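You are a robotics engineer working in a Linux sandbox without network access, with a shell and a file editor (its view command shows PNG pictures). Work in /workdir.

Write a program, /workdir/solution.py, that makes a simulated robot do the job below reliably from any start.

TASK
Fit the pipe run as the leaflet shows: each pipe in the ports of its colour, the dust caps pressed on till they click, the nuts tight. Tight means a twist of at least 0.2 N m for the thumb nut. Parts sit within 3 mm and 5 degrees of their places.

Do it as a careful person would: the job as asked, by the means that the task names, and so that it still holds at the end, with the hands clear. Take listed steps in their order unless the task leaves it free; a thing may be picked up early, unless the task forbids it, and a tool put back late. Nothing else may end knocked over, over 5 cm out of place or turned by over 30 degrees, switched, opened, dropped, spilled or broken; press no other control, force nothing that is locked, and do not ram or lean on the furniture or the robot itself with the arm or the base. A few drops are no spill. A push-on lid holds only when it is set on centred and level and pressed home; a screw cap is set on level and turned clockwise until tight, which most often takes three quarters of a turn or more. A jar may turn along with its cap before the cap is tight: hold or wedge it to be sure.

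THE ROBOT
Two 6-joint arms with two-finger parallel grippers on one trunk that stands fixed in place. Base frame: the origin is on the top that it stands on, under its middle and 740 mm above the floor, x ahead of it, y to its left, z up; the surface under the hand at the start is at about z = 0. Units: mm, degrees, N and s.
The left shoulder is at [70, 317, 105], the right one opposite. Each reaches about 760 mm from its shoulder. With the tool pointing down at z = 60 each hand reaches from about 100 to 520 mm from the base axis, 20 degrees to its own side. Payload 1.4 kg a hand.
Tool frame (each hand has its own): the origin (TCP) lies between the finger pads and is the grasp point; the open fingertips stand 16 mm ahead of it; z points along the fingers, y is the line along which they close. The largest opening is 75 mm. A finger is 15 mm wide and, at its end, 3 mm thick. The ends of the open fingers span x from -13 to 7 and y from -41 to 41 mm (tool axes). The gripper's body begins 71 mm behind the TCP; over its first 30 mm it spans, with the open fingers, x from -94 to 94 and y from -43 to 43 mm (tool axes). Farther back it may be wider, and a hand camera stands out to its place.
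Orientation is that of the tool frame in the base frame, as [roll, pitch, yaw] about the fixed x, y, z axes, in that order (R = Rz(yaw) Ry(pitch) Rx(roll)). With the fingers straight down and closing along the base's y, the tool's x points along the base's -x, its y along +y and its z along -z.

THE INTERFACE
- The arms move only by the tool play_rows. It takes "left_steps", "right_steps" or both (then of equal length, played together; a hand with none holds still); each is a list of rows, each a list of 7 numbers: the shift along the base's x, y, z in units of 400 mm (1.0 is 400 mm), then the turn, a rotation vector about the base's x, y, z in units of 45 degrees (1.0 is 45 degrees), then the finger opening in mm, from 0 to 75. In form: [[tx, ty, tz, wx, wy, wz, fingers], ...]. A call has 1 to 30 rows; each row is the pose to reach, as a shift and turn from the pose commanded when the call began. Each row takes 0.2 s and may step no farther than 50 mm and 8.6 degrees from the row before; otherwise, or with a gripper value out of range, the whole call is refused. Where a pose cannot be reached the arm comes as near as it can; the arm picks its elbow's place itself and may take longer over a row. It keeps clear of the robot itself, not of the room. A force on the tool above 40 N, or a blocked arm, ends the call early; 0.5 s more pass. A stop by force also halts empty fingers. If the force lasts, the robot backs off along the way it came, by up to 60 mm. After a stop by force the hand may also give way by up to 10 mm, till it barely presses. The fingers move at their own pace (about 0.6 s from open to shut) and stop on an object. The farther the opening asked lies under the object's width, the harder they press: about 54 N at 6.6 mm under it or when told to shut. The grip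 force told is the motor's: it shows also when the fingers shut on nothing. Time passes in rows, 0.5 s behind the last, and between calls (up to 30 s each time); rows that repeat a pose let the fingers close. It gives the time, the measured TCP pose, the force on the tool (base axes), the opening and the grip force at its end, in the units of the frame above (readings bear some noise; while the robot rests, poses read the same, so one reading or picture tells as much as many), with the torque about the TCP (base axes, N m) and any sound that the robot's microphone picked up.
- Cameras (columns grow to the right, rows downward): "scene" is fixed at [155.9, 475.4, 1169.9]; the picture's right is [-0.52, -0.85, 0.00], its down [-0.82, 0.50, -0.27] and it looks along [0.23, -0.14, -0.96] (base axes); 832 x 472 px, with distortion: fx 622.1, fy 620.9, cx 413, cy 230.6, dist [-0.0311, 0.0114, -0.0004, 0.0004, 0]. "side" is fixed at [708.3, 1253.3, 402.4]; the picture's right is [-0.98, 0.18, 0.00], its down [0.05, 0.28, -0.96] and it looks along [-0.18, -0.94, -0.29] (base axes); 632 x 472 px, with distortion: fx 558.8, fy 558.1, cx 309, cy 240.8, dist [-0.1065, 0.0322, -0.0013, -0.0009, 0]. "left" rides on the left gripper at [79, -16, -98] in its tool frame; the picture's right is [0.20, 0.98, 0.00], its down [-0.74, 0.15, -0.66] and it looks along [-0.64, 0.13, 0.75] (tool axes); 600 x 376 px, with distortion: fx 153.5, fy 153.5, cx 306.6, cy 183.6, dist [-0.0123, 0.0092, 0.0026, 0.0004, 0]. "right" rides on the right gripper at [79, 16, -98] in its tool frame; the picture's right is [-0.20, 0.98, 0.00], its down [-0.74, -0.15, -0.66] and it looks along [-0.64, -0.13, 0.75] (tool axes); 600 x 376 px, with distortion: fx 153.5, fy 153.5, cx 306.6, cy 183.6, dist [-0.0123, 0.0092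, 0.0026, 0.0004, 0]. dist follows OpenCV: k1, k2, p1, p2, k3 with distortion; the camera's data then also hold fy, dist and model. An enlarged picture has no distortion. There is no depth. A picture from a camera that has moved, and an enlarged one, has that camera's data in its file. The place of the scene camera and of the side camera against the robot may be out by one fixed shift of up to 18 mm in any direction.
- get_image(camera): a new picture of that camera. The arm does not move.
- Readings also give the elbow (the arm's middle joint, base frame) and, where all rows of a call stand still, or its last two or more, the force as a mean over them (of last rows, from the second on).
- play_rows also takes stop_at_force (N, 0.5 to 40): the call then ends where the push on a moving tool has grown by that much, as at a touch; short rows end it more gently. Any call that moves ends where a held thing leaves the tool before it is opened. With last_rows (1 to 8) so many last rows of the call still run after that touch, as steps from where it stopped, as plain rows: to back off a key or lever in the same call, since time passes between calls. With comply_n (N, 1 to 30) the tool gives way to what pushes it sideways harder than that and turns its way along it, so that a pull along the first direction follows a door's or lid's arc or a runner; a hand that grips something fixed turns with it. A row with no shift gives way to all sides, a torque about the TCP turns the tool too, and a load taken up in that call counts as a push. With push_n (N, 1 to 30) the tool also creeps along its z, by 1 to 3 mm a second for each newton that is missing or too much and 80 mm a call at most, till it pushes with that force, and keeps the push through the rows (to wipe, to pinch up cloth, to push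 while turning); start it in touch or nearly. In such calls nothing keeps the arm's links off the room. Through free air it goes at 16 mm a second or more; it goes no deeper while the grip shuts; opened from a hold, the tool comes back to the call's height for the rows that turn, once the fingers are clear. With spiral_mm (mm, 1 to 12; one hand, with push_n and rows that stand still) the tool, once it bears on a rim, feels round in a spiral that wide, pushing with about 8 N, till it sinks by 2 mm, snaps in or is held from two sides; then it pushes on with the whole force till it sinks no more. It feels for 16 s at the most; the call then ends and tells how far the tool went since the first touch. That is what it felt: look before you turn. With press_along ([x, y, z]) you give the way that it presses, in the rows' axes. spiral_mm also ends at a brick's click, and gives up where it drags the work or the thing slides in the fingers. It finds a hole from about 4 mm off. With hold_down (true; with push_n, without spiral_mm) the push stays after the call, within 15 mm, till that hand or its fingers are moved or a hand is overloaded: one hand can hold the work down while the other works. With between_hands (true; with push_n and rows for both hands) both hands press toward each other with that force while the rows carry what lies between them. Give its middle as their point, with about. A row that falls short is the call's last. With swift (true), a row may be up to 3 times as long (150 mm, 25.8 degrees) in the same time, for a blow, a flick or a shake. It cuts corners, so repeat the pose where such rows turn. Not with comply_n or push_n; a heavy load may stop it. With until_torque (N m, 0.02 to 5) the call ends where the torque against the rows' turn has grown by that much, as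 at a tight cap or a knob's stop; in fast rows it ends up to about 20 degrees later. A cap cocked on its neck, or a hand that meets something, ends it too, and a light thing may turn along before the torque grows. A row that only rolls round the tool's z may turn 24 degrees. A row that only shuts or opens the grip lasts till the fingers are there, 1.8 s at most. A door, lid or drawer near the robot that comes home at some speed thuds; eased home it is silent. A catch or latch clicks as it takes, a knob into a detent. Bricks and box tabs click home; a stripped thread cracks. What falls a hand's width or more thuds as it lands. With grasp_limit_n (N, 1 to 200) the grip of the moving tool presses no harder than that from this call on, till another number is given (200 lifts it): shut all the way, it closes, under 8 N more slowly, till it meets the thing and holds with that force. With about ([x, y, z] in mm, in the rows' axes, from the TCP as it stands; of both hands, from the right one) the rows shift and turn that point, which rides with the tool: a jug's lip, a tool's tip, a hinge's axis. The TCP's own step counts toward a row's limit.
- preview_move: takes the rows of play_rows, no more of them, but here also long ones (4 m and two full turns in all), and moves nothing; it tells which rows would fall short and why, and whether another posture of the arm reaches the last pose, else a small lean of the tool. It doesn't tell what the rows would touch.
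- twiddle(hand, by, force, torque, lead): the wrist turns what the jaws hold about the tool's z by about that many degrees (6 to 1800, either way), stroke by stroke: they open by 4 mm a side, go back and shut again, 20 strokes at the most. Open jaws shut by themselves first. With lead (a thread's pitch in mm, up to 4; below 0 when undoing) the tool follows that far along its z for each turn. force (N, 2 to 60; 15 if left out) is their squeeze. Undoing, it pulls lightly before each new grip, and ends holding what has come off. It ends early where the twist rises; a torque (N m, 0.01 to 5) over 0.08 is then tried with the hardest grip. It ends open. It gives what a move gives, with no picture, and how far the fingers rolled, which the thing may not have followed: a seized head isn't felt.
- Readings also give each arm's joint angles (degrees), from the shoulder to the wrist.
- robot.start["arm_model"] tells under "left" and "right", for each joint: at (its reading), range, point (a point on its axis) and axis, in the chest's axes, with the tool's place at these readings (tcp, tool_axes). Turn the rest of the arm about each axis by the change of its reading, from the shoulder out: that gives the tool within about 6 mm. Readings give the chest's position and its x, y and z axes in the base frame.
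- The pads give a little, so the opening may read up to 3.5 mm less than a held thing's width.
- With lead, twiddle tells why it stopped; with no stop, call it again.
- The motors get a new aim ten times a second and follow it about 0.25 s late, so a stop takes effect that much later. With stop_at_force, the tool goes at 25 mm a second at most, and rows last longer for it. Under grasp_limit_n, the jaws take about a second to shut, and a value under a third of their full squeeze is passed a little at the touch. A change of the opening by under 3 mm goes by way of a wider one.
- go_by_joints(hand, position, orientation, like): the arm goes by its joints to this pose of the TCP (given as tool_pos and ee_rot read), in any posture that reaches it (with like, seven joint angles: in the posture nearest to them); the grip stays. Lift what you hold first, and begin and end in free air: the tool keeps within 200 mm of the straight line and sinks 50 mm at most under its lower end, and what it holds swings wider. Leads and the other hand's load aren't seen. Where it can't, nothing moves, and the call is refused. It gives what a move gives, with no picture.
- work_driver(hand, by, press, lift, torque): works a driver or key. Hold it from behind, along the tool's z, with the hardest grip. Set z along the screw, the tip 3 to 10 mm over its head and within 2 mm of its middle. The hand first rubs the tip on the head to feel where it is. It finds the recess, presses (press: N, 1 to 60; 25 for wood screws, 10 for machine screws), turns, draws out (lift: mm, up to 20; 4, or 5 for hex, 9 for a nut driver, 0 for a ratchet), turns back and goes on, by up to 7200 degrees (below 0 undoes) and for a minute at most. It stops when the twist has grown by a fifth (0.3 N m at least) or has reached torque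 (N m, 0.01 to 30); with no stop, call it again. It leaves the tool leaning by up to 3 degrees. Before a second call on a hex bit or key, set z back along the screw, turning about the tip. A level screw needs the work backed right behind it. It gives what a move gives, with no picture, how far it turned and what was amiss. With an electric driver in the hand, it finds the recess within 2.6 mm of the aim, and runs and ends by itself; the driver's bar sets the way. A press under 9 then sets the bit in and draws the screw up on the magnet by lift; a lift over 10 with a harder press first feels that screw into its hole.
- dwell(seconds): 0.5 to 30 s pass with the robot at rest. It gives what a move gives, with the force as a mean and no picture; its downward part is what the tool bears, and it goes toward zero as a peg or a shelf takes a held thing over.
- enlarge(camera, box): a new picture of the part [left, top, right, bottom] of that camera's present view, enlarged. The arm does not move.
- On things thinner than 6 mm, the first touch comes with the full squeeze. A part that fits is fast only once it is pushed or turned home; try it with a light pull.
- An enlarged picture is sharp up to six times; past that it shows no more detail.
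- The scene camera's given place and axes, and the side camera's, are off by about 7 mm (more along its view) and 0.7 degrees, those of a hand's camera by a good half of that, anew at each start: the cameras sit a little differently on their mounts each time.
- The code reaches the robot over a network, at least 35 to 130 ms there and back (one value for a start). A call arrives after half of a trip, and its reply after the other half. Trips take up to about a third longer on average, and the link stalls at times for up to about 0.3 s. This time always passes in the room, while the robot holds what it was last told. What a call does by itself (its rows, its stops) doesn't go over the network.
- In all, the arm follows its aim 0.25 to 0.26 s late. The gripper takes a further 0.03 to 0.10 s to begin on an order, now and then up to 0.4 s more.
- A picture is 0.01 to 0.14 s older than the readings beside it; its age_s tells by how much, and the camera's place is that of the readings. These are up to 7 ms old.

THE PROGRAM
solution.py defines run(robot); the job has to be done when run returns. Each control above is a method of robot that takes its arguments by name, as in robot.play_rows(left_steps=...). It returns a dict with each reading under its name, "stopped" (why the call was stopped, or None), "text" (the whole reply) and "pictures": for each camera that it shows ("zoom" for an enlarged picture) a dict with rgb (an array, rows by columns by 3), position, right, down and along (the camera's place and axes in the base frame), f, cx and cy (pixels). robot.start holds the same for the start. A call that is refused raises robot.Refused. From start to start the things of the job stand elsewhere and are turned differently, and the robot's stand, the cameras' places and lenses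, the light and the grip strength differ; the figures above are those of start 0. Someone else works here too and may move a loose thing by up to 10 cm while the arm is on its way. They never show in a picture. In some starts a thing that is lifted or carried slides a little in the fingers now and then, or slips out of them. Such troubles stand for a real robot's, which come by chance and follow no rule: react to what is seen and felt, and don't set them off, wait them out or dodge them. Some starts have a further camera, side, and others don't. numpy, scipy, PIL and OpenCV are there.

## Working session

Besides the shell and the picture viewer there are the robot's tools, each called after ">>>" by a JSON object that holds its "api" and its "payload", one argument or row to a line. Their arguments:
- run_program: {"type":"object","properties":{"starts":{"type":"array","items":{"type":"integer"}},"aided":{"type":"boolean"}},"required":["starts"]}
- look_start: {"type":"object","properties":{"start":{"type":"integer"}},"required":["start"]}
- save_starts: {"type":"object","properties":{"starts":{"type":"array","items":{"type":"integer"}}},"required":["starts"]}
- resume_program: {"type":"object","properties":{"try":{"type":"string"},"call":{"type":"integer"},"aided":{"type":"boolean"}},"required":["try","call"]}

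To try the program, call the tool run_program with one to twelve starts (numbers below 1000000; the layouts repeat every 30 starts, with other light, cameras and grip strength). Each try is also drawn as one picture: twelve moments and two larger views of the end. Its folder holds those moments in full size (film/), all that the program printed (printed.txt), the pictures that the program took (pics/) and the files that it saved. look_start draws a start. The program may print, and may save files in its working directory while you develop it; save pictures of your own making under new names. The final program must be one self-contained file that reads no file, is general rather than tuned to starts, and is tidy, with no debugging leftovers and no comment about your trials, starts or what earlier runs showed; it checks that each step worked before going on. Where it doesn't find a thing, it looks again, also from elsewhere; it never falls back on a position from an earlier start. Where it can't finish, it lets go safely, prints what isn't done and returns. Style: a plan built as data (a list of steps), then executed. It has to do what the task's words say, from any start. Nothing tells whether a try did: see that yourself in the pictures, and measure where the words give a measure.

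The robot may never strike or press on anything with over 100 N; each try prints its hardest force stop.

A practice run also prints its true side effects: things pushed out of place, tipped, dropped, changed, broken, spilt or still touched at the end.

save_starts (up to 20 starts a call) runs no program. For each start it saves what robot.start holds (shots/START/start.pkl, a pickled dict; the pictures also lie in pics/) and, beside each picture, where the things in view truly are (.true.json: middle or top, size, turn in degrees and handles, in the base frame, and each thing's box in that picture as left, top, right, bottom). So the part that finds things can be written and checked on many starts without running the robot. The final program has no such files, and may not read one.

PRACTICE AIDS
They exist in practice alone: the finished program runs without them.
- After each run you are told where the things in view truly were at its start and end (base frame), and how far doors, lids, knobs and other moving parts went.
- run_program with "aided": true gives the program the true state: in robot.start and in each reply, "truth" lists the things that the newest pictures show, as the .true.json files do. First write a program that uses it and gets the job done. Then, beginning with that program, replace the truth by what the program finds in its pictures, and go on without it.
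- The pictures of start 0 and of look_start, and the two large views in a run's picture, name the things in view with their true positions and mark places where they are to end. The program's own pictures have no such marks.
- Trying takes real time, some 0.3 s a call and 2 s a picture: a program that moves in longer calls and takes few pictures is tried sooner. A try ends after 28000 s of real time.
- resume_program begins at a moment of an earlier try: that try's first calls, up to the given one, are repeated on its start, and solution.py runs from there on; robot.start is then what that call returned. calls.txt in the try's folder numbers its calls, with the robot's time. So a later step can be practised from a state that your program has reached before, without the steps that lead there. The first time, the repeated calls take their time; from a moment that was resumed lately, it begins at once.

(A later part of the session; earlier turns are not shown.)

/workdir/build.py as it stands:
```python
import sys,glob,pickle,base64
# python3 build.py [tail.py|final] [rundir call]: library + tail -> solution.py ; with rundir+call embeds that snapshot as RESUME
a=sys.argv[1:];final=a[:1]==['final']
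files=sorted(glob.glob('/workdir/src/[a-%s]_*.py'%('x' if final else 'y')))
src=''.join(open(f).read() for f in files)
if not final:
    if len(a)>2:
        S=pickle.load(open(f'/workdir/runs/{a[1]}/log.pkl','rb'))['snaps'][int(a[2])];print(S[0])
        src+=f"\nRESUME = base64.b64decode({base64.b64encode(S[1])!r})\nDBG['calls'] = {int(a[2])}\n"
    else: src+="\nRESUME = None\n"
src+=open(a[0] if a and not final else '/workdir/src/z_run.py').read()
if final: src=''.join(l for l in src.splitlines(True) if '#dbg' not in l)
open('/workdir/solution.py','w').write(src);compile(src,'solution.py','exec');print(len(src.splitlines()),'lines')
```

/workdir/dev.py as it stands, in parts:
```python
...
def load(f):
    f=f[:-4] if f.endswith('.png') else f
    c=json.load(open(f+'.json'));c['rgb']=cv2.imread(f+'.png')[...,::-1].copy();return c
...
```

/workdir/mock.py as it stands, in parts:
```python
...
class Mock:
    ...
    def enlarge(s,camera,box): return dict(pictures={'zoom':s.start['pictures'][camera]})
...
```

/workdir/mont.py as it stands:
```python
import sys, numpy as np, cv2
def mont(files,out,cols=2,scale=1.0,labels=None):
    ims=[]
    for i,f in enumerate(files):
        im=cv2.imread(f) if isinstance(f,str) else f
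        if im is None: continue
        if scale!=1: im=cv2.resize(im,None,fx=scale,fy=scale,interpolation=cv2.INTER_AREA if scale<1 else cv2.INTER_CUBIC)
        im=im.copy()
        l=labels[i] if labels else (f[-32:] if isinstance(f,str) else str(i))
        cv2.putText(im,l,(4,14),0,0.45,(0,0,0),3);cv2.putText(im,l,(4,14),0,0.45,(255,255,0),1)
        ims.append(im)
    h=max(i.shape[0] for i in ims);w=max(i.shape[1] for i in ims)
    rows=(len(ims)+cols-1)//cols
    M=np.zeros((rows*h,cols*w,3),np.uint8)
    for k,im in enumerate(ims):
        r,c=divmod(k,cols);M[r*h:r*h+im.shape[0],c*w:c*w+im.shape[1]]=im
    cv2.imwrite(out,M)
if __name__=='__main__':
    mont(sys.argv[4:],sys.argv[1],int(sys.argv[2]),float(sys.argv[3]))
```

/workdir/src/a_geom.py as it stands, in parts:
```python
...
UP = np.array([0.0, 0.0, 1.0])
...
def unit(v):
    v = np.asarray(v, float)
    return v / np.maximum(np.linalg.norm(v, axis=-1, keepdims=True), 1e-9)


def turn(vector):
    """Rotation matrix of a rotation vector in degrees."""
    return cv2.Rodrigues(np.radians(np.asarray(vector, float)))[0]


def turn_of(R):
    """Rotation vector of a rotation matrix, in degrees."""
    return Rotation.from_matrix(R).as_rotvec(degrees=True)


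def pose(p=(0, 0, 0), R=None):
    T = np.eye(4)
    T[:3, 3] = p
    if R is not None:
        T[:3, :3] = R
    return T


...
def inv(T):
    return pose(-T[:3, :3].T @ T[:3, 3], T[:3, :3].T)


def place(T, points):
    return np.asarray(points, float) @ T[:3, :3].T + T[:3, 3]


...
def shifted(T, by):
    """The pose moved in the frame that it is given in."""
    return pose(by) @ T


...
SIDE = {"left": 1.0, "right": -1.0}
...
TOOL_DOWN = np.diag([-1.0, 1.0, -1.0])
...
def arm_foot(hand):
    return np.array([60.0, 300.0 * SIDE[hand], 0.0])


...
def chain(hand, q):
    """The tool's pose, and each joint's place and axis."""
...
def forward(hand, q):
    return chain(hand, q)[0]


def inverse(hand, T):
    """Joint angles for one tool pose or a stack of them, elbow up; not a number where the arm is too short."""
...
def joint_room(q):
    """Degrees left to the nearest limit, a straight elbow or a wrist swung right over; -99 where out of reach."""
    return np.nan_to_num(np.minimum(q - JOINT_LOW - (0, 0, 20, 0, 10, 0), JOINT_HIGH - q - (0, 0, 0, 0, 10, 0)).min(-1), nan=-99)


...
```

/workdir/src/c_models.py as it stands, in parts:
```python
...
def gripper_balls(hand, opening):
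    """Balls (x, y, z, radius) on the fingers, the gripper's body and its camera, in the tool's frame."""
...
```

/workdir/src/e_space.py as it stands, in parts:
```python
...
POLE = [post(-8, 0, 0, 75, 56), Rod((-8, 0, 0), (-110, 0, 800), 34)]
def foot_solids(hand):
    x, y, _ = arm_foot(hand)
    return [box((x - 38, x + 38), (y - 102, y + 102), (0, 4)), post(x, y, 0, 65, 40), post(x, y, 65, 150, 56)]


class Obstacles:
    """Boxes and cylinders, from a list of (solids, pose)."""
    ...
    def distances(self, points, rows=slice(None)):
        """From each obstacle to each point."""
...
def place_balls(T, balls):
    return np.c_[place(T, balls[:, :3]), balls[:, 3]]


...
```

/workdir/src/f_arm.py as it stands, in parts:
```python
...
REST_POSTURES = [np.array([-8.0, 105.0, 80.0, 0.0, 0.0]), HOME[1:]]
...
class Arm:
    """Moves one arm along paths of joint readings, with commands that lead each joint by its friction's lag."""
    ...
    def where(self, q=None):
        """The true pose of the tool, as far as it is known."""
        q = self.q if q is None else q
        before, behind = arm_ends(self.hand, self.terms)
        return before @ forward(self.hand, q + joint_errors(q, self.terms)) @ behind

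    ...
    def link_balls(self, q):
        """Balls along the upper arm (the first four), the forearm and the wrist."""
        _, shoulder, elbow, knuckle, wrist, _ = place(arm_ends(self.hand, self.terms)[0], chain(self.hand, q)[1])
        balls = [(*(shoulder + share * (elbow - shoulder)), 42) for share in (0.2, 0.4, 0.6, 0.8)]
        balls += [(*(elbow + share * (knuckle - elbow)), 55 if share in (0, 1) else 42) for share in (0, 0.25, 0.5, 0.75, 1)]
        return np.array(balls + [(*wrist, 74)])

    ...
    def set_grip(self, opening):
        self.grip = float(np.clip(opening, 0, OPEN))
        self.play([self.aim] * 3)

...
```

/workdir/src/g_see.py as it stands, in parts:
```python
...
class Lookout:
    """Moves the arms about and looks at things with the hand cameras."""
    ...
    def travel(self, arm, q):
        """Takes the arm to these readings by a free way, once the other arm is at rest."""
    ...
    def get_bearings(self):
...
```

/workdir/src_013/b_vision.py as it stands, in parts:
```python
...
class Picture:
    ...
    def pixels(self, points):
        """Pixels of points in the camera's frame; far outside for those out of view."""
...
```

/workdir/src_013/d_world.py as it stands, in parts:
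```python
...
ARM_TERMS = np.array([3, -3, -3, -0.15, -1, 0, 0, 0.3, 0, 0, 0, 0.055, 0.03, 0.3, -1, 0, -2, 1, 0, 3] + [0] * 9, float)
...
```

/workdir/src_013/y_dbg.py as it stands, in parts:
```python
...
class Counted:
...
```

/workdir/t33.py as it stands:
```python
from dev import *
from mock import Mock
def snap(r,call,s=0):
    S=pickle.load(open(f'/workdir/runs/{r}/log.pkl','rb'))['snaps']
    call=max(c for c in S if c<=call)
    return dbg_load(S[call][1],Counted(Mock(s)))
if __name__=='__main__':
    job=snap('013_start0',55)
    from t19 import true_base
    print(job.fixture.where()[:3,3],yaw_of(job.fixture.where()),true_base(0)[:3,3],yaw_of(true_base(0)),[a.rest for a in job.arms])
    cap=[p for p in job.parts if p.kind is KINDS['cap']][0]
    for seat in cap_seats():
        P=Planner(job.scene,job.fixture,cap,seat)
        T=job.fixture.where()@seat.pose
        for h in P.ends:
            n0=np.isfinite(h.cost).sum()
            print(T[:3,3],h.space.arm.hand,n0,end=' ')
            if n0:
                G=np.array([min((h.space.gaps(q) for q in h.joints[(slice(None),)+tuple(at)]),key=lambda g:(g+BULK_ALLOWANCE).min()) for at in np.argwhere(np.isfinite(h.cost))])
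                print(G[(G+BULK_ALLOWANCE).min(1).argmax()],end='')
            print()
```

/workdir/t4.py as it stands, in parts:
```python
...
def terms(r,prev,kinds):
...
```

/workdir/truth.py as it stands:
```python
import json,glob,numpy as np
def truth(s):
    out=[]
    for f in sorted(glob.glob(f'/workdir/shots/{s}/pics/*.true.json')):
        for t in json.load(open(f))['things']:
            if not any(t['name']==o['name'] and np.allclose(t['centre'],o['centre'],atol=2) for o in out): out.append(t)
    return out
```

```bash
cd /workdir; grep -B5 -A3 "STOPPED" runs/014_start11/log.txt | cut -c1-150 | tail -24; for s in 2 8 11 19; do grep -hE "twist 0.(39|65)" runs/014_start$s/log.txt | awk '{printf "%s/%s/%s  ",$4,$6,$7} END {print ""}'; grep -h TROUBLE runs/014_start$s/log.txt | cut -c1-130; done
```

```text
[1040 1811s] turns 5.42 False
[1044 1823s] turned twist 0.14 M [0.0, 0.32, 0.12] 26.20 34.60
[1045 1826s] turned twist 0.14 M [0.15, -0.2, 0.06] 26.20 34.10
[1046 1829s] turned twist 0.36 M [-0.03, -0.03, 0.3] 25.70 33.20
[1046 1829s] turns 5.96 True
[1047 1830s] STOPPED None [ 1.3 -0.2  0.4] 39.90 t: 1830.1
left_tool_pos: [251.8, 333.3, 120.2]
left_ee_rot: [179.9, 1.6, 118.2]
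left_force: [1.3, -0.2, 0.4]
--
[1048 1831s] TROUBLE nut the left arm was stopped: out of reach
[1051 1835s] stroke left 27 [  -0.   -0. -140.]
[1056 1846s] correct l base plate pic [1056] ok sup 0.60 n 265 moved [-0.2  0.5  0.3  0.1 -0.  -0. ] at [306. 380.   0.]
[1057 1846s] correct l thumb nut pic [1057] ok sup 0.63 n 124 moved [ 0.4 -0.4 -7.1  0.1  0.1  0. ] at [250. 334.  98.]
[1059 1849s] grasp miss [ 0.17 -0.17  0.33] push -10.01
[1061 1853s] STOPPED stopped in row 13 (left hand): the held thing left the tool; the commanded pose is now the measured one [3.6 0.7 0.9] 25.50 t: 18
left_tool_pos: [262.0, 349.0, 121.8]
left_ee_rot: [-180.0, 4.0, -117.3]
left_force: [3.6, 0.7, 0.9]
0.39/0.15/0.34  0.65/1.01/0.45  0.65/0.65/0.52  0.65/0.62/0.52  0.65/0.55/0.53  0.39/0.08/0.36  0.65/0.49/0.54  0.39/0.26/0.32  0.65/0.48/0.54  0.39/0.28/0.32  0.65/0.48/0.54  
[866 1374s] TROUBLE nut the right arm was stopped: out of reach
0.39/0.33/0.31  0.65/1.48/0.37  0.65/0.86/0.48  0.65/0.81/0.49  0.65/0.53/0.54  twist/M/[-0.07,  0.39/0.09/0.35  0.65/0.48/0.54  0.39/0.16/0.34  0.65/0.48/0.54  0.39/0.20/0.33  0.65/1.02/0.45  0.65/0.94/0.46  0.65/0.66/0.51  0.65/0.51/0.54  
[416 576s] TROUBLE Lost the brown block is not where it was
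[982 1720s] TROUBLE Trouble the thumb nut sits badly in the fingers
0.39/0.29/0.32  0.65/0.64/0.52  0.65/0.67/0.51  0.65/0.61/0.52  0.39/0.28/0.32  0.65/0.52/0.54  0.39/0.30/0.32  0.65/0.70/0.51  0.65/0.70/0.51  0.65/0.60/0.52  0.39/0.11/0.35  0.65/0.44/0.55  
[487 601s] TROUBLE Trouble something is in the way of the fingers at the purple pipe
[1048 1831s] TROUBLE nut the left arm was stopped: out of reach
0.39/0.18/0.34  0.65/0.51/0.54  0.39/0.20/0.33  0.65/0.39/0.56  0.39/0.19/0.34  0.65/0.40/0.56  0.39/0.20/0.33  0.65/0.44/0.55  
[139 210s] TROUBLE Lost the dust cap is not where it was
[839 1210s] TROUBLE nut the left arm was stopped: out of reach
[1104 1800s] TROUBLE nut the left arm was stopped: out of reach
[1220 2071s] TROUBLE nut the left arm was stopped: out of reach
```

```bash
cd /workdir; echo == 3; awk '/SNAP 6/{p=1} p' runs/014_start3/log.txt | grep -vE "shows|identify.*(cap|nut|block)" | head -24 | cut -c1-190; echo == 17;  awk '/SNAP 10/{p=1} p' runs/014_start17/log.txt | grep -vE "identify.*(cap|nut|pipe)" | head -30 | cut -c1-190
```

```text
== 3
[299 378s] SNAP 6 yellow pipe
[299 378s] plan yellow pipe direct right 5.30 relay None
[299 378s] carry right [0. 0. 0.] [-82.   0.   7.] from [243. -50.  33.] to [ 298. -220.   58.]
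[303 384s] correct r yellow pipe pic [303] NO sup 0.08 n 65 moved [17.8  1.8  1.1  0.3  0.1 -0.9] at [259. -41.  34.]
[303 384s] TROUBLE Lost the yellow pipe is not where it was
[308 394s] correct r base plate pic [308] ok sup 0.78 n 471 moved [ 0.9  0.2 -0.1  0.  -0.1  0.1] at [ 298. -221.    0.]
[309 394s] correct r leaflet pic [309] ok sup 0.54 n 184 moved [-41.3   6.3   9.5   0.2   0.4  -0.8] at [ 490. -179.   10.]
[312 394s] identify r yellow pipe pic [312] ok sup 0.52 n 176 moved [ 3.3  7.  -9.7  0.9  0.6 -2.3] at [240. -35.  29.]
[312 394s] plan yellow pipe direct right 5.46 relay None
[312 394s] carry right [0. 0. 0.] [-82.   0.   7.] from [239. -31.  21.] to [ 298. -220.   58.]
[315 402s] correct r yellow pipe pic [315] ok sup 0.68 n 87 moved [ -0.1   7.3 -15.   -1.4   1.1   0.6] at [238. -24.   6.]
[317 404s] correct r yellow pipe pic [317] ok sup 0.64 n 113 moved [ 3.  -1.4 -3.1 -0.1 -1.  -0.1] at [241. -25.   4.]
[319 406s] correct r yellow pipe pic [319] ok sup 0.58 n 111 moved [ 2.2 -0.4 -1.  -0.  -0.7  0.1] at [243. -25.   3.]
[321 409s] grasp miss [-0.98 -0.98  9.95] push 4.19
[322 410s] grasp miss [-0.78 -0.6   9.58] push 12.40
[322 410s] TROUBLE Trouble something is in the way of the fingers at the yellow pipe
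[328 420s] correct r base plate pic [328] ok sup 0.79 n 467 moved [ 0.5 -0.2 -0.3 -0.  -0.  -0. ] at [ 297. -221.   -0.]
[331 420s] identify r yellow pipe pic [331] ok sup 0.56 n 175 moved [  0.2   4.3 -13.5  -0.1  -0.3   1.4] at [236. -33.  26.]
[332 420s] identify r blue pipe pic [332] ok sup 0.84 n 202 moved [ 0.3  0.2  3.4 -0.9  0.5  0.4] at [332.  58.  42.]
[332 420s] plan yellow pipe direct right 5.42 relay None
[332 420s] carry right [0. 0. 0.] [-82.   0.   7.] from [237. -30.  19.] to [ 297. -220.   58.]
[335 430s] correct r yellow pipe pic [335] ok sup 0.68 n 89 moved [  1.3   5.7 -10.5  -0.4  -3.4  -1.9] at [236. -24.   8.]
[337 431s] correct r yellow pipe pic [337] ok sup 0.60 n 117 moved [ 3.8 -0.7 -4.  -0.1 -1.9  0.1] at [240. -24.   5.]
[339 433s] correct r yellow pipe pic [339] ok sup 0.57 n 106 moved [ 1.9 -0.7 -1.9  0.  -0.9  0.2] at [242. -24.   3.]
== 17
[484 657s] SNAP 10 brown block
[484 657s] plan brown block direct left 14.61 relay None
[484 657s] carry left [  0. -16.   0.] [13.52  0.   27.31] from [  52. -156.   -0.] to [305.  29.  58.]
[491 680s] shows brown block (0.55 1.00) (0.12 0.89)
[491 680s] correct l brown block pic [491] ok sup 0.46 n 144 moved [ 1.1 -0.3  0.4  0.1 -0.1  0.1] at [  52. -155.    0.]
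[493 682s] shows brown block (0.35 1.00) (0.23 0.69)
[493 682s] correct l brown block pic [493] NO sup 0.43 n 176 moved [ 0.6  1.2 -0.1 -0.  -0.  -0.2] at [  51. -154.   -0.]
[493 682s] TROUBLE Lost the brown block is not where it was
[498 691s] correct l base plate pic [498] ok sup 0.75 n 393 moved [ 0.3  0.3  0.6 -0.  -0.  -0.1] at [305.  73.   1.]
[499 691s] correct l leaflet pic [499] ok sup 0.44 n 182 moved [31.  -7.5 -2.4  0.5 -2.5  4.2] at [479.  42.   7.]
[501 691s] shows brown block (0.67 1.00) (0.16 0.86)
[501 691s] identify l brown block pic [501] NO sup 0.23 n 129 moved [-1.7 -4.  -1.2 -0.3  0.2 -4. ] at [  43. -127.   -1.]
[504 694s] shows brown block (0.68 1.00) (0.14 0.94)
[504 694s] identify l brown block pic [504] NO sup 0.33 n 160 moved [-4.6 -3.6 -0.5  0.1  0.  -0.2] at [  47. -140.   -0.]
[509 704s] shows brown block (0.87 1.00) (0.03 0.81)
[509 704s] identify r brown block pic [509] ok sup 0.73 n 157 moved [-11.1   0.2  -2.    0.1  -0.2   0.2] at [  50. -156.   -2.]
[509 704s] plan brown block direct left 15.31 relay None
[509 704s] carry left [  0. -16.   0.] [13.52  0.   27.31] from [  51. -156.   -0.] to [305.  29.  58.]
[514 722s] shows brown block (0.74 1.00) (0.14 0.94)
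[514 722s] correct l brown block pic [514] ok sup 0.49 n 142 moved [ 0.7 -2.1  0.6  0.   0.1 -0. ] at [  53. -155.    1.]
[516 724s] shows brown block (0.50 1.00) (0.30 0.78)
[516 724s] correct l brown block pic [516] NO sup 0.47 n 166 moved [ 1.   1.7  0.  -0.  -0.1 -0.2] at [  51. -155.    0.]
[516 724s] TROUBLE Lost the brown block is not where it was
[521 734s] correct l base plate pic [521] ok sup 0.74 n 390 moved [-0.1 -0.2  0.  -0.1  0.1 -0.1] at [305.  74.   0.]
[523 734s] shows brown block (0.86 1.00) (0.00 1.00)
[523 734s] identify l brown block pic [523] ok sup 0.87 n 127 moved [-11.6  -1.6  -1.1  -0.6  -0.2  -0.2] at [  53. -153.   -1.]
[524 734s] shows thumb nut (1.00 1.00) (0.00 1.00)
[524 734s] plan brown block direct left 10.29 relay None
[524 734s] carry left [  0. -16.   0.] [13.52  0.   27.31] from [  53. -154.   -0.] to [305.  29.  58.]
[527 743s] shows brown block (0.66 1.00) (0.10 0.97)
```

```bash
cd /workdir; cat mv.py; python3 mv.py 3 0.9 014_start17:491,493,504 014_start3:303,312,319
```

```text
# python3 mv.py cols scale [raw] run:call ... : overlays for listed (run, picture call) pairs -> v/a.png
from view import *
c,sc=int(sys.argv[1]),float(sys.argv[2]);ims=[];lab=[]
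for a in sys.argv[3:]:
    if a=='raw': continue
    r,calls=a.split(':');N=run_log(r)['notes']
    for call in map(int,calls.split(',')):
        n=[n for n in N if call in n['pics']]
        if n: ims.append(overlay(r,n[-1],n[-1]['pics'].index(call),'raw' in sys.argv,max(1,sc)));lab.append(f"{r[9:]}:{call} {n[-1]['support']:.2f}")
        else: ims.append(cv2.resize(run_pic(r,call).rgb[...,::-1],None,fx=max(1,sc),fy=max(1,sc)));lab.append(f"{r[9:]}:{call}")
mont(ims,'/workdir/v/a.png',c,min(sc,1),lab)
```

View /workdir/v/a.png

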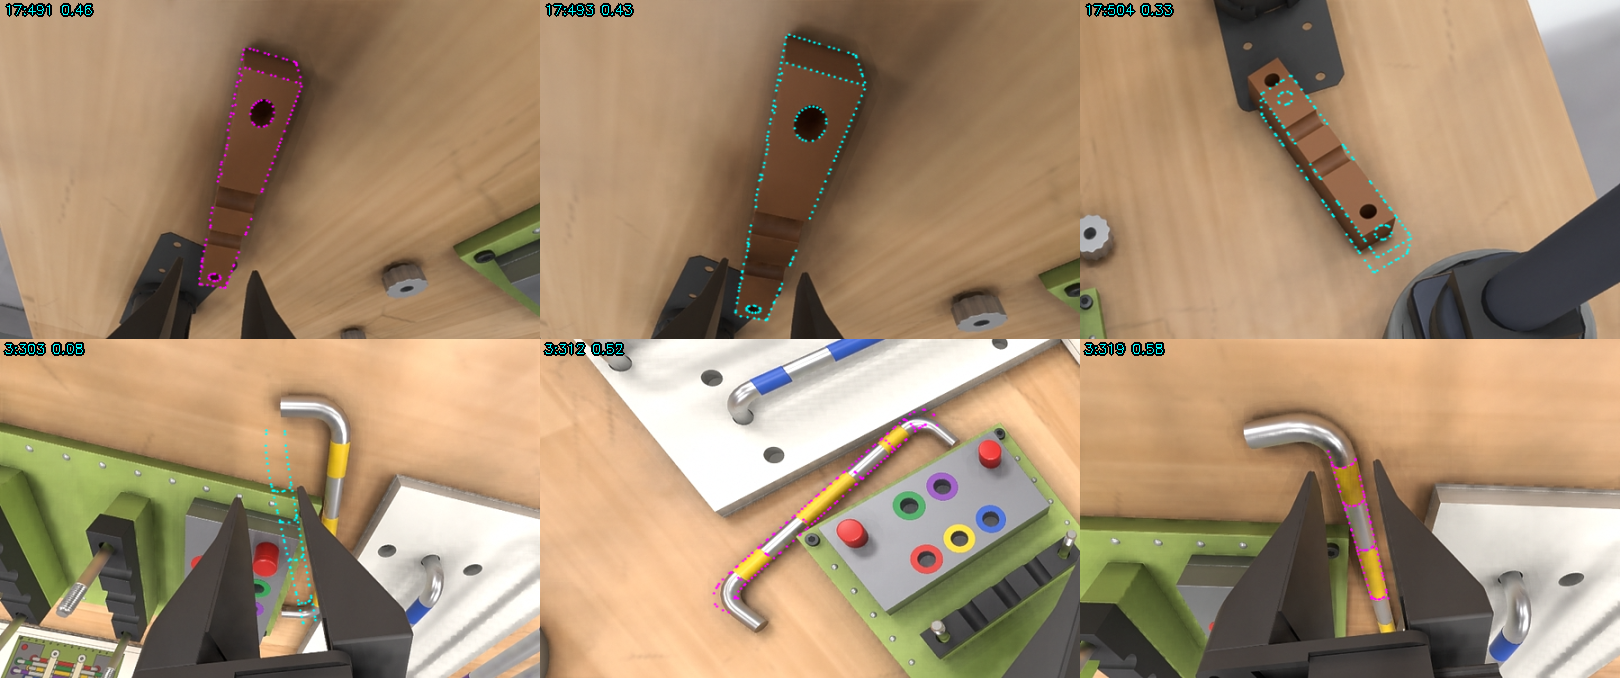

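```bash
cd /workdir; cat > t36.py <<'E'
# python3 t36.py run kindname limit [a b]: calls at which the hand came near a thing
from dev import *
from t33 import snap
r,name,lim=sys.argv[1],sys.argv[2].replace('_',' '),float(sys.argv[3]);L=pickle.load(open(f'runs/{r}/log.pkl','rb'));S=sorted(L['snaps']);cur=None
a0,b0=(map(int,sys.argv[4:6]) if len(sys.argv)>4 else (S[0],9999))
for p in L['plays']:
    if not a0<=p['call']<=b0: continue
    c=max(s for s in S if s<=p['call'])
    if c!=cur: cur=c;job=snap(r,c);ob=Obstacles([(t.kind.solids,t.where()) for t in job.scene.things if t.kind.name==name])
    G=gripper_balls(p['h'],p['width']);B=place_balls(p['T'],G);d=ob.distances(B[:,:3]).min(0)-B[:,3]
    if d.min()<lim: print(p['call'],p['h'][0],round(p['t']),round(d.min(),1),G[d.argmin(),:3].round(),p['force'],p['width'])
E
python3 t36.py 014_start3 yellow_pipe 14 0 299; grep -E "SNAP|carry|yellow" runs/014_start3/log.txt | head -18 | cut -c1-170; echo; python3 t36.py 014_start15 yellow_pipe 14 0 240;  grep -E "yellow" runs/014_start15/log.txt | head -5 | cut -c1-170
```

```text
[26 41s] shows yellow pipe (0.97 0.89) (0.01 0.85)
[26 41s] identify r yellow pipe pic [26] ok sup 0.77 n 184 moved [ 4.2  4.8 -5.  -6.2  0.6  0.1] at [242. -51.  34.]
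[57 73s] SNAP 0 dust cap
[57 73s] carry right [0. 0. 0.] [ 0.   0.  20.5] from [ 206. -629.   -0.] to [360. -70.  34.]
[89 120s] SNAP 1 dust cap
[89 120s] carry right [0. 0. 0.] [ 0.   0.  20.5] from [ 254. -631.   -0.] to [ 359. -368.   34.]
[137 178s] SNAP 2 dust cap
[137 178s] carry right [0. 0. 0.] [ 0.   0.  20.5] from [ 145. -673.   -0.] to [237. -72.  34.]
[173 226s] SNAP 3 dust cap
[173 226s] carry right [0. 8. 0.] [ 1.25  0.   20.96] from [ 186. -789.   -0.] to [ 237. -368.   34.]
[212 275s] SNAP 4 black block
[212 275s] carry right [ 0. -4.  0.] [-0.63  0.   20.95] from [ 250. -470.    0.] to [ 298. -175.   40.]
[254 323s] SNAP 5 black block
[254 323s] carry right [0. 0. 0.] [ 0.   0.  20.5] from [ 311. -590.   -0.] to [ 298. -265.   40.]
[299 378s] SNAP 6 yellow pipe
[299 378s] plan yellow pipe direct right 5.30 relay None
[299 378s] carry right [0. 0. 0.] [-82.   0.   7.] from [243. -50.  33.] to [ 298. -220.   58.]
[303 384s] correct r yellow pipe pic [303] NO sup 0.08 n 65 moved [17.8  1.8  1.1  0.3  0.1 -0.9] at [259. -41.  34.]

[31 47s] shows yellow pipe (0.96 1.00) (0.01 1.00)
[31 47s] identify l yellow pipe pic [31] ok sup 0.67 n 167 moved [-1.5 -0.5 -1.1  0.2  1.1 -0.5] at [332. 453.  38.]Traceback (most recent call last):
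  File "/workdir/t36.py", line 8, in <module>
    c=max(s for s in S if s<=p['call'])
ValueError: max() iterable argument is empty
Traceback (most recent call last):
  File "/workdir/t36.py", line 8, in <module>
    c=max(s for s in S if s<=p['call'])
ValueError: max() iterable argument is empty
```

```bash
cd /workdir; sed -i 's/c=max(s for s in S if s<=p\[.call.\])/c=max([S[0]]+[s for s in S if s<=p["call"]])/' t36.py; python3 t36.py 014_start3 yellow_pipe 16 0 299 | head -20; echo;  python3 t36.py 014_start15 yellow_pipe 12 0 240 | head -12; ls runs/014_start3/film; python3 mv.py 3 0.9 raw 014_start3:26,76,160
```

```text
161 r 212 14.6 [-4. 11. 16.] [-1.4 -2.2  1. ] 16.9
162 r 214 12.2 [-4. 11. 16.] [-2.2 -2.6 -0.6] 16.9
163 r 215 11.6 [-4. 11. 16.] [-0.7 -1.8  1.5] 16.9
164 r 216 10.2 [-4. 11. 16.] [-0.5 -1.6  0.9] 16.9
165 r 217 9.7 [-4. 11. 16.] [-0.9 -2.6  1.1] 16.9
166 r 218 6.6 [-8. 12. 12.] [0.9 1.  3.2] 16.9
167 r 220 2.7 [-8. 12. 12.] [-0.6 -1.4  6. ] 16.9
168 r 221 1.6 [-8. 12. 12.] [ 0.5  1.5 14.4] 16.9
169 r 223 2.8 [-8. 12. 12.] [-0.3 -0.6 -0.6] 16.9
170 r 224 1.9 [-8. 17. 12.] [1.5 1.1 1.3] 26.6

95 l 137 11.2 [ -4. -11.  16.] [-1.6 -0.3  1.7] 16.6
96 l 138 10.6 [ -4. -11.  16.] [ 0.6 -0.6  1.4] 16.6
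97 l 139 10.6 [ -4. -11.  16.] [0.2 0.3 0.8] 16.6
98 l 140 10.6 [ -4. -11.  16.] [ 1.1 -0.1  0.9] 16.6
99 l 141 10.5 [ -4. -11.  16.] [-0.9 -0.5  0.9] 16.6
100 l 143 9.1 [ -4. -11.  16.] [-1.5  0.2  1.2] 16.6
101 l 144 7.5 [ -4. -11.  16.] [-0.7 -0.7  1.6] 16.6
102 l 145 6.5 [ -4. -11.  16.] [-1.9 -0.2  2.8] 16.6
103 l 146 6.4 [ -4. -11.  16.] [-1.6 -0.7  3.5] 16.6
104 l 147 3.0 [ -4. -11.  16.] [-2.6 -0.2  2.6] 16.6
105 l 149 0.2 [ -4. -11.  16.] [5.9 1.8 2. ] 16.6
106 l 150 -0.9 [ -8. -12.  12.] [ 0.2 -0.6  5.8] 16.6
00_0s.png
01_25s.png
02_65s.png
03_92s.png
04_137s.png
05_170s.png
06_238s.png
07_297s.png
08_406s.png
09_459s.png
10_541s.png
11_585s.pngTraceback (most recent call last):
  File "/workdir/mv.py", line 10, in <module>
    else: ims.append(cv2.resize(run_pic(r,call).rgb[...,::-1],None,fx=max(1,sc),fy=max(1,sc)));lab.append(f"{r[9:]}:{call}")
                                ~~~~~~~^^^^^^^^
  File "/workdir/view.py", line 7, in run_pic
    return Picture(load(F[C.index(call)-len(C)]))
                          ~~~~~~~^^^^^^
ValueError: 76 is not in list
```

```bash
cd /workdir
cat > t37.py <<'E'
# sample approach paths toward self-collision
from dev import *
import base64
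rng=np.random.default_rng(0)
class A: pass
def links(hand,q):
    a=A();a.hand=hand;a.terms=np.zeros(len(ARM_TERMS));return Arm.link_balls(a,q)
REST={h:np.r_[90*SIDE[h],REST_POSTURES[0]] for h in SIDE}
G=gripper_balls('left',40)[::3];G=np.vstack([G,gripper_balls('left',40)[-6:]])
OB={n:Obstacles([(S,np.eye(4))]) for n,S in (('pole',POLE),('foot',foot_solids('left')),('ofoot',foot_solids('right')))}
OL=links('right',REST['right'])
def gaps(q):
    L=links('left',q);H=np.vstack([place_balls(forward('left',q),G),L[-1:]]);B=np.vstack([H,L[2:]]);o={}
    for n,ob in OB.items():
        X=H if n=='foot' else B;o[n]=(ob.distances(X[:,:3])-X[:,3]).min()
    o['own']=(np.linalg.norm(L[:4,None,:3]-H[None,:,:3],axis=-1)-L[:4,None,3]-H[:,3]).min()
    o['other']=(np.linalg.norm(OL[:,None,:3]-B[None,:,:3],axis=-1)-OL[:,None,3]-B[:,3]).min()
    o['table']=(B[:,2]-B[:,3]).min()+45
    return o
if __name__=='__main__':
  want=dict(foot=330,pole=110,ofoot=70,own=40,other=70);out=[];t0=time.time()
  while sum(want.values()) and time.time()-t0<400:
    k=rng.choice([k for k in want if want[k]])
    c={'foot':(60,300),'own':(60,300),'pole':(-8,0),'ofoot':(60,-300),'other':(60,-300)}[k];a=rng.uniform(0,6.28);r=rng.uniform(50,200)
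    T=pose((c[0]+r*np.cos(a),c[1]+r*np.sin(a),rng.uniform(15,200 if k in('own','other') else 110)),turn((0,0,rng.uniform(0,360)))@turn(np.r_[rng.normal(0,(10,22)),0])@TOOL_DOWN)
    q=inverse('left',T)
    if joint_room(q)<1: continue
    g=gaps(q)
    if min(g,key=g.get)!=k or not -25<g[k]<-3 or g['table']<45: continue
    d=unit(np.r_[T[:2,3]-c,0])
    q0=inverse('left',shifted(T,d*rng.uniform(60,100)+UP*rng.uniform(0,50)))
    if joint_room(q0)<1 or np.abs(q0-q).max()>60 or min(gaps(q0).values())<38: continue
    q1=np.r_[q0[0]*.8,REST['left'][1:5],q0[5]]
    if min(min(gaps(a+(b-a)*s).values()) for a,b in((REST['left'],q1),(q1,q0)) for s in np.linspace(.1,.9,5))<30: continue
    want[k]-=1;out.append(np.r_[q1,q0,q])
  print(want,len(out));out=np.array(out,np.float32);rng.shuffle(out)
  open('e8.py','w').write('''
def run(robot):
    P=np.frombuffer(base64.b64decode(%r),np.float32).reshape(-1,3,6).astype(float)
    job=Lookout(Counted(robot),[]);job.get_bearings();L,R=job.arms;out=[];pics=[]
    for q in ((50,-8,95,70,0,0),(50,-8,95,70,0,90),(50,-8,95,70,75,90),(50,-8,95,70,-75,0),(50,-8,115,-5,0,90),(100,-8,95,70,0,0),(0,-20,100,80,0,0)):
        job.travel(L,np.array(q,float));pts=np.vstack([chain('left',L.q)[1][3:],L.where()[:3,3]])
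        for cam in ('side','scene'):
            p=Picture(robot.start['pictures'][cam]);uv=p.pixels(place(inv(p.given),pts)).mean(0);d=np.linalg.norm(pts.mean(0)-p.given[:3,3]);h=215*p.focal[0]/d
            c=np.clip(uv,(h*1.3,h),p.size-(h*1.3,h))
            try: z=robot.enlarge(camera=cam,box=[int(v) for v in np.clip(np.r_[c-(h*1.3,h),c+(h*1.3,h)],0,np.r_[p.size,p.size])])['pictures']['zoom'];pics.append((cam,L.q.copy(),L.terms.copy(),L.width,dict(z)))
            except robot.Refused as e: print(e)
    job.travel(L,np.r_[90,REST_POSTURES[0]]);L.set_grip(40);t0=time.time()
    for q1,q0,q in P:
        way=[L.aim+(q1-L.aim)*s for s in np.arange(1,7)/6]+[q1+(q0-q1)*s for s in np.arange(1,5)/4]+[q0+(q-q0)*s for s in np.arange(1,21)/20]
        O=forward('left',L.aim);rows=[]
        for w in way:
            T=forward('left',w);rows.append([*(T[:3,3]-O[:3,3])/400,*turn_of(T[:3,:3]@O[:3,:3].T)/45,40])
        try: text=robot.preview_move(left_steps=rows)['text']
        except robot.Refused as e: text='REFUSED '+str(e)
        out.append((np.array(way),text))
        if time.time()-t0>700: break
    pickle.dump(dict(out=out,pics=pics,other=R.q),open('prev.pkl','wb'));print(len(out),R.q.round())
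'''%base64.b64encode(out.tobytes()))
E
python3 t37.py; python3 build.py e8.py
```

```text
{'foot': 0, 'pole': 0, 'ofoot': 0, 'own': 0, 'other': 0} 620
2219 lines
```

>>> {"api": "run_program", "payload": {
  "starts": [13]
}}

```text
start 13: the program ran to its end; ended at 109 s after 666 calls; force stops 0; side effects: none; picture: runs/015_start13/film.png
truly, at the start (base frame, mm): red banded pipe middle [253.0, 309.0, 25.0], turned -134.0 degrees; yellow banded pipe middle [342.0, 421.0, 27.0], turned 0.0 degrees; blue banded pipe middle [342.0, 458.0, 27.0], turned 0.0 degrees; green banded pipe middle [342.0, 569.0, 39.0], turned 0.0 degrees; purple banded pipe middle [342.0, 532.0, 39.0], turned 0.0 degrees; black clamp block middle [101.0, 22.0, 9.0], turned -153.0 degrees; black clamp block middle [375.0, -72.0, 9.0], turned -167.0 degrees; brown clamp block middle [256.0, -107.0, 12.0], turned -85.0 degrees; brown clamp block middle [502.0, -118.0, 12.0], turned -89.0 degrees; cream clamp block middle [28.0, -134.0, 8.0], turned -81.0 degrees; cream clamp block middle [425.0, -337.0, 8.0], turned -4.0 degrees; thumb nut middle [242.0, -165.0, 10.0], turned 130.0 degrees; thumb nut middle [351.0, -309.0, 10.0], turned 172.0 degrees; thumb nut middle [284.0, -298.0, 10.0], turned 94.0 degrees; thumb nut middle [524.0, -252.0, 10.0], turned 12.0 degrees; dust cap middle [133.0, -133.0, 9.0], turned -49.0 degrees
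truly, at the end (base frame, mm): red banded pipe middle [253.0, 309.0, 25.0], turned -134.0 degrees; yellow banded pipe middle [342.0, 421.0, 27.0], turned 0.0 degrees; blue banded pipe middle [342.0, 458.0, 27.0], turned 0.0 degrees; green banded pipe middle [342.0, 569.0, 39.0], turned 0.0 degrees; purple banded pipe middle [342.0, 532.0, 39.0], turned 0.0 degrees; black clamp block middle [101.0, 22.0, 9.0], turned -153.0 degrees; black clamp block middle [375.0, -72.0, 9.0], turned -167.0 degrees; brown clamp block middle [256.0, -107.0, 12.0], turned -85.0 degrees; brown clamp block middle [502.0, -118.0, 12.0], turned -89.0 degrees; cream clamp block middle [28.0, -134.0, 8.0], turned -81.0 degrees; cream clamp block middle [425.0, -337.0, 8.0], turned -4.0 degrees; thumb nut middle [242.0, -165.0, 10.0], turned 130.0 degrees; thumb nut middle [351.0, -309.0, 10.0], turned 172.0 degrees; thumb nut middle [284.0, -298.0, 10.0], turned 94.0 degrees; thumb nut middle [524.0, -252.0, 10.0], turned 12.0 degrees; dust cap middle [133.0, -133.0, 9.0], turned -49.0 degrees
620 [-90.  -8. 105.  80.   0.   0.]
```

```bash
cd /workdir; python3 - <<'E'
import pickle,re,collections
D=pickle.load(open('runs/015_start13/prev.pkl','rb'))
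C=collections.Counter(re.sub(r'[-\d.]+','#',re.sub(r'rows? [\d, -]+(to \d+)?','ROWS ',t))[:260] for w,t in D['out'])
for k,v in C.most_common(7): print(v,k)
print(D['out'][0][1][:500]);print(D['out'][1][1][:500]);print(len(D['pics']))
E
```

```text
161 every row is in reach
158 left hand would fall short: ROWS (ROWS : the arm would meet the robot's body; short by # mm and # degrees; no clear posture reaches the last pose from here)
115 left hand would fall short: ROWS (ROWS : the arm would meet the robot's body; short by # mm and # degrees; no clear posture reaches the last pose from here; it does with the tool turned by [#, #, #] degrees about the base axes)
50 left hand would fall short: ROWS (ROWS : joint # at its end (# is at the shoulder); short by # mm and # degrees; no clear posture reaches the last pose from here; it does with the tool turned by [#, #, #] degrees about the base axes)
33 left hand would fall short: ROWS (ROWS : joint #, # at its end (# is at the shoulder); short by # mm and # degrees; no clear posture reaches the last pose from here; it does with the tool turned by [#, #, #] degrees about the base axes)
27 left hand would fall short: ROWS (ROWS : the arm would meet the other arm; short by # mm and # degrees; no clear posture reaches the last pose from here; it does with the tool turned by [#, #, #] degrees about the base axes)
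23 left hand would fall short: ROWS (ROWS : joint # at its end (# is at the shoulder); short by # mm and # degrees; no clear posture reaches the last pose from here)
left hand would fall short: row 25, 26, 27, 28, 29, 30 (row 25: the arm would meet the robot's body; short by 5.0 mm and 0.0 degrees; no clear posture reaches the last pose from here)
left hand would fall short: row 27, 28, 29, 30 (row 27: the arm would meet the other arm; short by 6.0 mm and 0.0 degrees; no clear posture reaches the last pose from here; it does with the tool turned by [-12.0, -6.0, 7.0] degrees about the base axes)
14
```

```bash
cd /workdir; cat > t38.py <<'E'
from t37 import *
import re,collections
D=pickle.load(open('runs/015_start13/prev.pkl','rb'))
EV=[];FREE=[];J=collections.defaultdict(list)
for w,t in D['out']:
    m=re.search(r'\(row (\d+): (.*?); short by ([\d.]+) mm and ([\d.]+)',t)
    if not m: FREE.append(w[-1]);continue
    k=int(m.group(1))-1;why=m.group(2)
    if 'meet' in why and k>6:
        step=np.linalg.norm(forward('left',w[k])[:3,3]-forward('left',w[k-1])[:3,3]);back=min(float(m.group(3))/step,2.5)
        EV.append((why[-9:],w[k]-(w[k]-w[k-1])*back))
    else: J[why[:22]].append(np.r_[k,w[k]])
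if __name__=='__main__':
  for k,v in J.items(): print(k,len(v),np.array(v[:3]).round())
  by=collections.defaultdict(list)
  for why,q in EV:
    g=gaps(q);g.pop('table');n=min(g,key=g.get);by[why,n].append(g[n])
  for k,v in by.items(): print(k,len(v),np.percentile(v,[0,10,50,90,100]).round())
  by=collections.defaultdict(list)
  for q in FREE:
    g=gaps(q);g.pop('table');n=min(g,key=g.get);by[n].append(g[n])
  for k,v in by.items(): print('free',k,len(v),np.percentile(v,[0,10,50,90,100]).round())
  ims=[]
  for cam,q,terms,w,z in D['pics']:
    if cam!='side': continue
    p=Picture(z);im=p.rgb[...,::-1].copy();a=A();a.hand='left';a.terms=terms
    B=np.vstack([place_balls(Arm.where(a,q),gripper_balls('left',w)),Arm.link_balls(a,q)[6:]]);X=place(inv(p.given),B[:,:3])
    m=np.zeros(im.shape[:2],np.uint8)
    for (u,v),x,b in zip(p.pixels(X),X,B):
        if b[3]>11: cv2.circle(im,(int(u),int(v)),int(b[3]*p.focal[0]/x[2]),(0,255,255),1,cv2.LINE_AA)
        else: cv2.circle(im,(int(u),int(v)),1,(0,0,255),-1)
    ims.append((255*(im/255.)**.65).astype(np.uint8))
  mont(ims[:6],'v/a.png',3,.85,[str(x[1].round()) for x in D['pics'] if x[0]=='side'])
E
python3 t38.py
```

```text
joint 4, 6 at its end  68 [[  5. -62.  -8. 105.  80.   0. -50.]
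 [  5. -63.  -8. 105.  80.   0. -57.]
 [  5. -59.  -8. 105.  80.   0. -57.]]
joint 6 at its end (1  85 [[  4. -38.  -8. 105.  80.   0. -94.]
 [  4. -32.  -8. 105.  80.   0. -66.]
 [  4. -39.  -8. 105.  80.   0. -75.]]
joint 4 at its end (1  4 [[  8. -69.  30.  69.  48.  -8. -21.]
 [  9. -86.  13.  75.  55.  -5.  -6.]
 [  9. -76.  44.  48.  56.   5. -17.]]
("ot's body", 'foot') 213 [-16.  -7.   1.  22.  63.]
('other arm', 'other') 24 [-13. -10.   3.  14.  22.]
("ot's body", 'pole') 27 [-20. -11.  -2.   2.   8.]
("ot's body", 'ofoot') 17 [-7. -7.  3. 27. 46.]
('other arm', 'ofoot') 5 [-16. -16.  -7.  -2.  -1.]
("ot's body", 'other') 3 [-15. -10.   8.   8.   9.]
("ot's body", 'own') 13 [-19. -16.  -7.  10.  39.]
free ofoot 14 [-17. -13.  -7.  -5.  -4.]
free own 28 [-19. -14.  -7.  -4.  -3.]
free foot 75 [-24. -16.  -9.  -4.  -3.]
free pole 37 [-25. -21. -12.  -4.  -3.]
free other 7 [-13. -12.  -8.  -6.  -4.]
```

View /workdir/v/a.png

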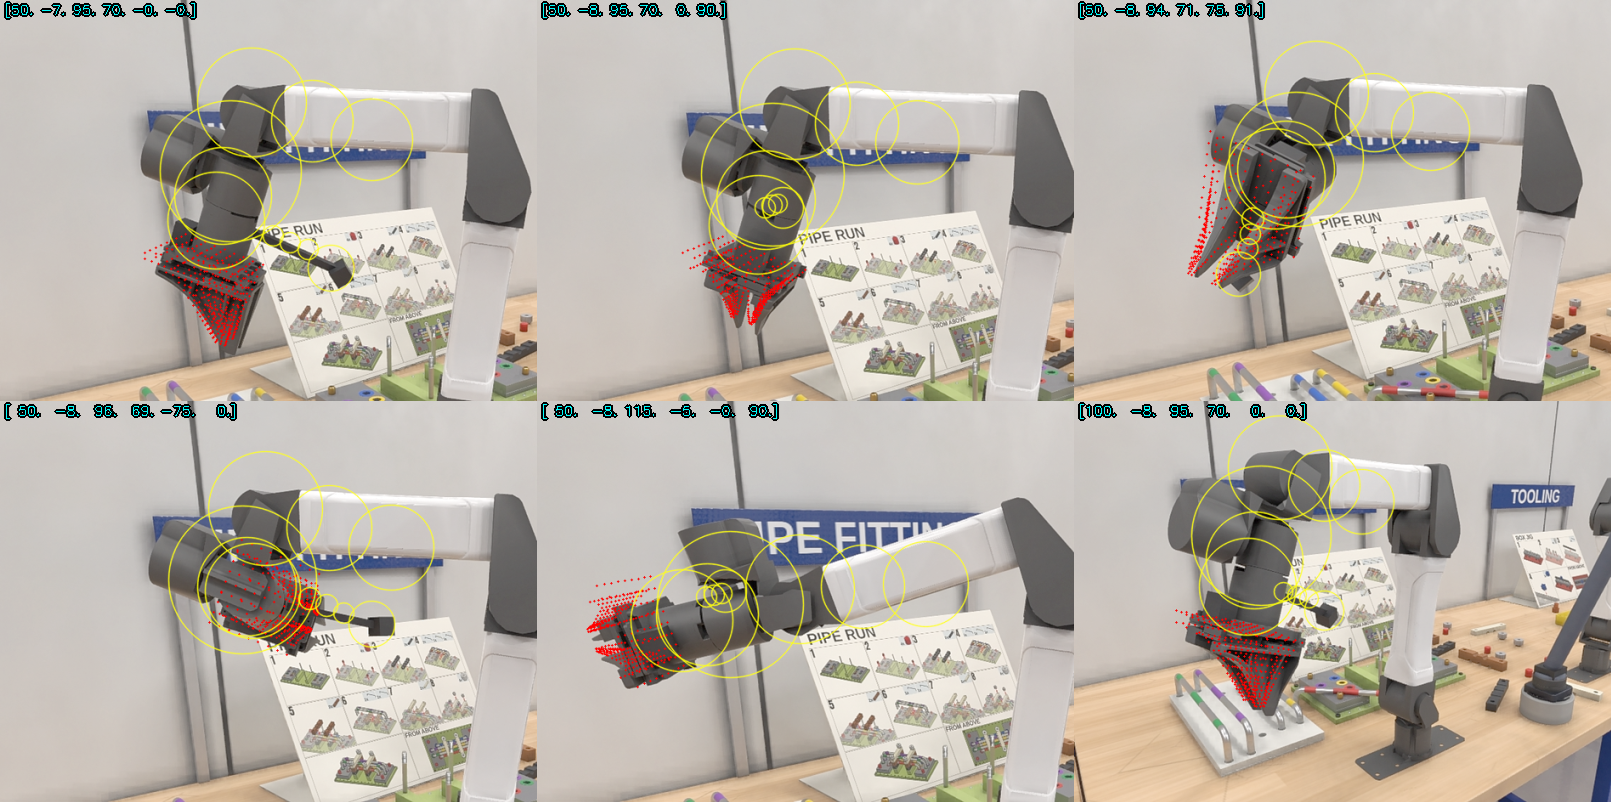

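```bash
cd /workdir; cat > t39.py <<'E'
from t38 import *
np.set_printoptions(precision=0,linewidth=200)
rows=[]
for why,q in EV:
    g=gaps(q);g.pop('table');n=min(g,key=g.get)
    if g[n]>17:
        T=forward('left',q);R=turn((0,0,-q[0]));P=chain('left',q)[1]
        loc=lambda p:R@(p-arm_foot('left'))
        rows.append((n,g[n],q,'tcp',loc(T[:3,3]),'abs',T[:3,3],'cam',loc(place(T,(86,-17,-106))),'wrist',loc(P[4])))
for r in sorted(rows,key=lambda r:-r[1])[::2][:20]: print(r[0],round(r[1]),*r[2:])
E
python3 t39.py
```

```text
foot 63 [-40.   2. 131.  74.  25. -46.] tcp [126.  98.  69.] abs [219. 294.  69.] cam [114.  99. 206.] wrist [215.   0. 179.]
foot 42 [ 97.  -6. 142.  63. -24.  70.] tcp [ 123. -106.   41.] abs [149. 436.  41.] cam [ 155. -142.  170.] wrist [182.  -0. 162.]
own 39 [ 82.  -9. 130.  75.  -1. -43.] tcp [124.  26.  70.] abs [ 52. 427.  70.] cam [ 80.  74. 191.] wrist [200.  -0. 223.]
ofoot 36 [-84.  38.  66.  72.  -1. 104.] tcp [464. -46.  73.] abs [  59. -166.   73.] cam [ 494. -123.  183.] wrist [441.  -0. 237.]
foot 34 [-72. -19. 134.  68.  -0.  43.] tcp [134. -31.  67.] abs [ 72. 163.  67.] cam [  89. -102.  176.] wrist [176.   0. 230.]
foot 32 [105. -15. 147.  59.  28. -75.] tcp [125. 117.  47.] abs [-85. 391.  47.] cam [112. 135. 183.] wrist [160.   0. 169.]
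foot 30 [ 81. -22. 140.  63.  -5. -60.] tcp [136.  24.  45.] abs [ 58. 438.  45.] cam [ 81.  98. 146.] wrist [162.   0. 213.]
foot 29 [116.  -2. 141.  65. -26.  39.] tcp [103. -98.  44.] abs [104. 435.  44.] cam [ 100. -112.  181.] wrist [188.  -0. 157.]
foot 28 [ 39. -19. 141.  70.  16. -56.] tcp [105.  80.  63.] abs [ 92. 428.  63.] cam [ 68. 111. 192.] wrist [159.   0. 206.]
foot 26 [ 81. -16. 150.  53. -32.  79.] tcp [ 134. -125.   43.] abs [205. 412.  43.] cam [ 151. -143.  178.] wrist [156.  -0. 158.]
foot 23 [111. -25. 148.  58. -15.  75.] tcp [131. -85.  38.] abs [ 91. 453.  38.] cam [ 128. -141.  164.] wrist [146.  -0. 187.]
foot 23 [ 38. -24. 142.  68.   5. -58.] tcp [110.  53.  53.] abs [114. 410.  53.] cam [ 63. 107. 170.] wrist [151.   0. 211.]
other 22 [-84.  41.  54.  63.  21.  39.] tcp [499.  35. 111.] abs [ 145. -193.  111.] cam [419. -66. 159.] wrist [469.   0. 277.]
ofoot 21 [-83.  42.  65.  68. -22. 102.] tcp [ 476. -102.   76.] abs [  17. -185.   76.] cam [ 499. -137.  207.] wrist [455.   0. 213.]
ofoot 19 [-85.  35.  78.  48.  15. 100.] tcp [505.   1.  50.] abs [ 107. -203.   50.] cam [ 510. -105.  137.] wrist [444.  -0. 210.]
foot 19 [-73. -13. 131.  80.   4.  48.] tcp [102. -20.  78.] abs [ 71. 197.  78.] cam [  90. -103.  187.] wrist [182.  -0. 229.]
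foot 18 [128. -17. 148.  66.  23. -65.] tcp [ 88. 101.  46.] abs [-74. 307.  46.] cam [ 76. 126. 180.] wrist [146.   0. 172.]
```

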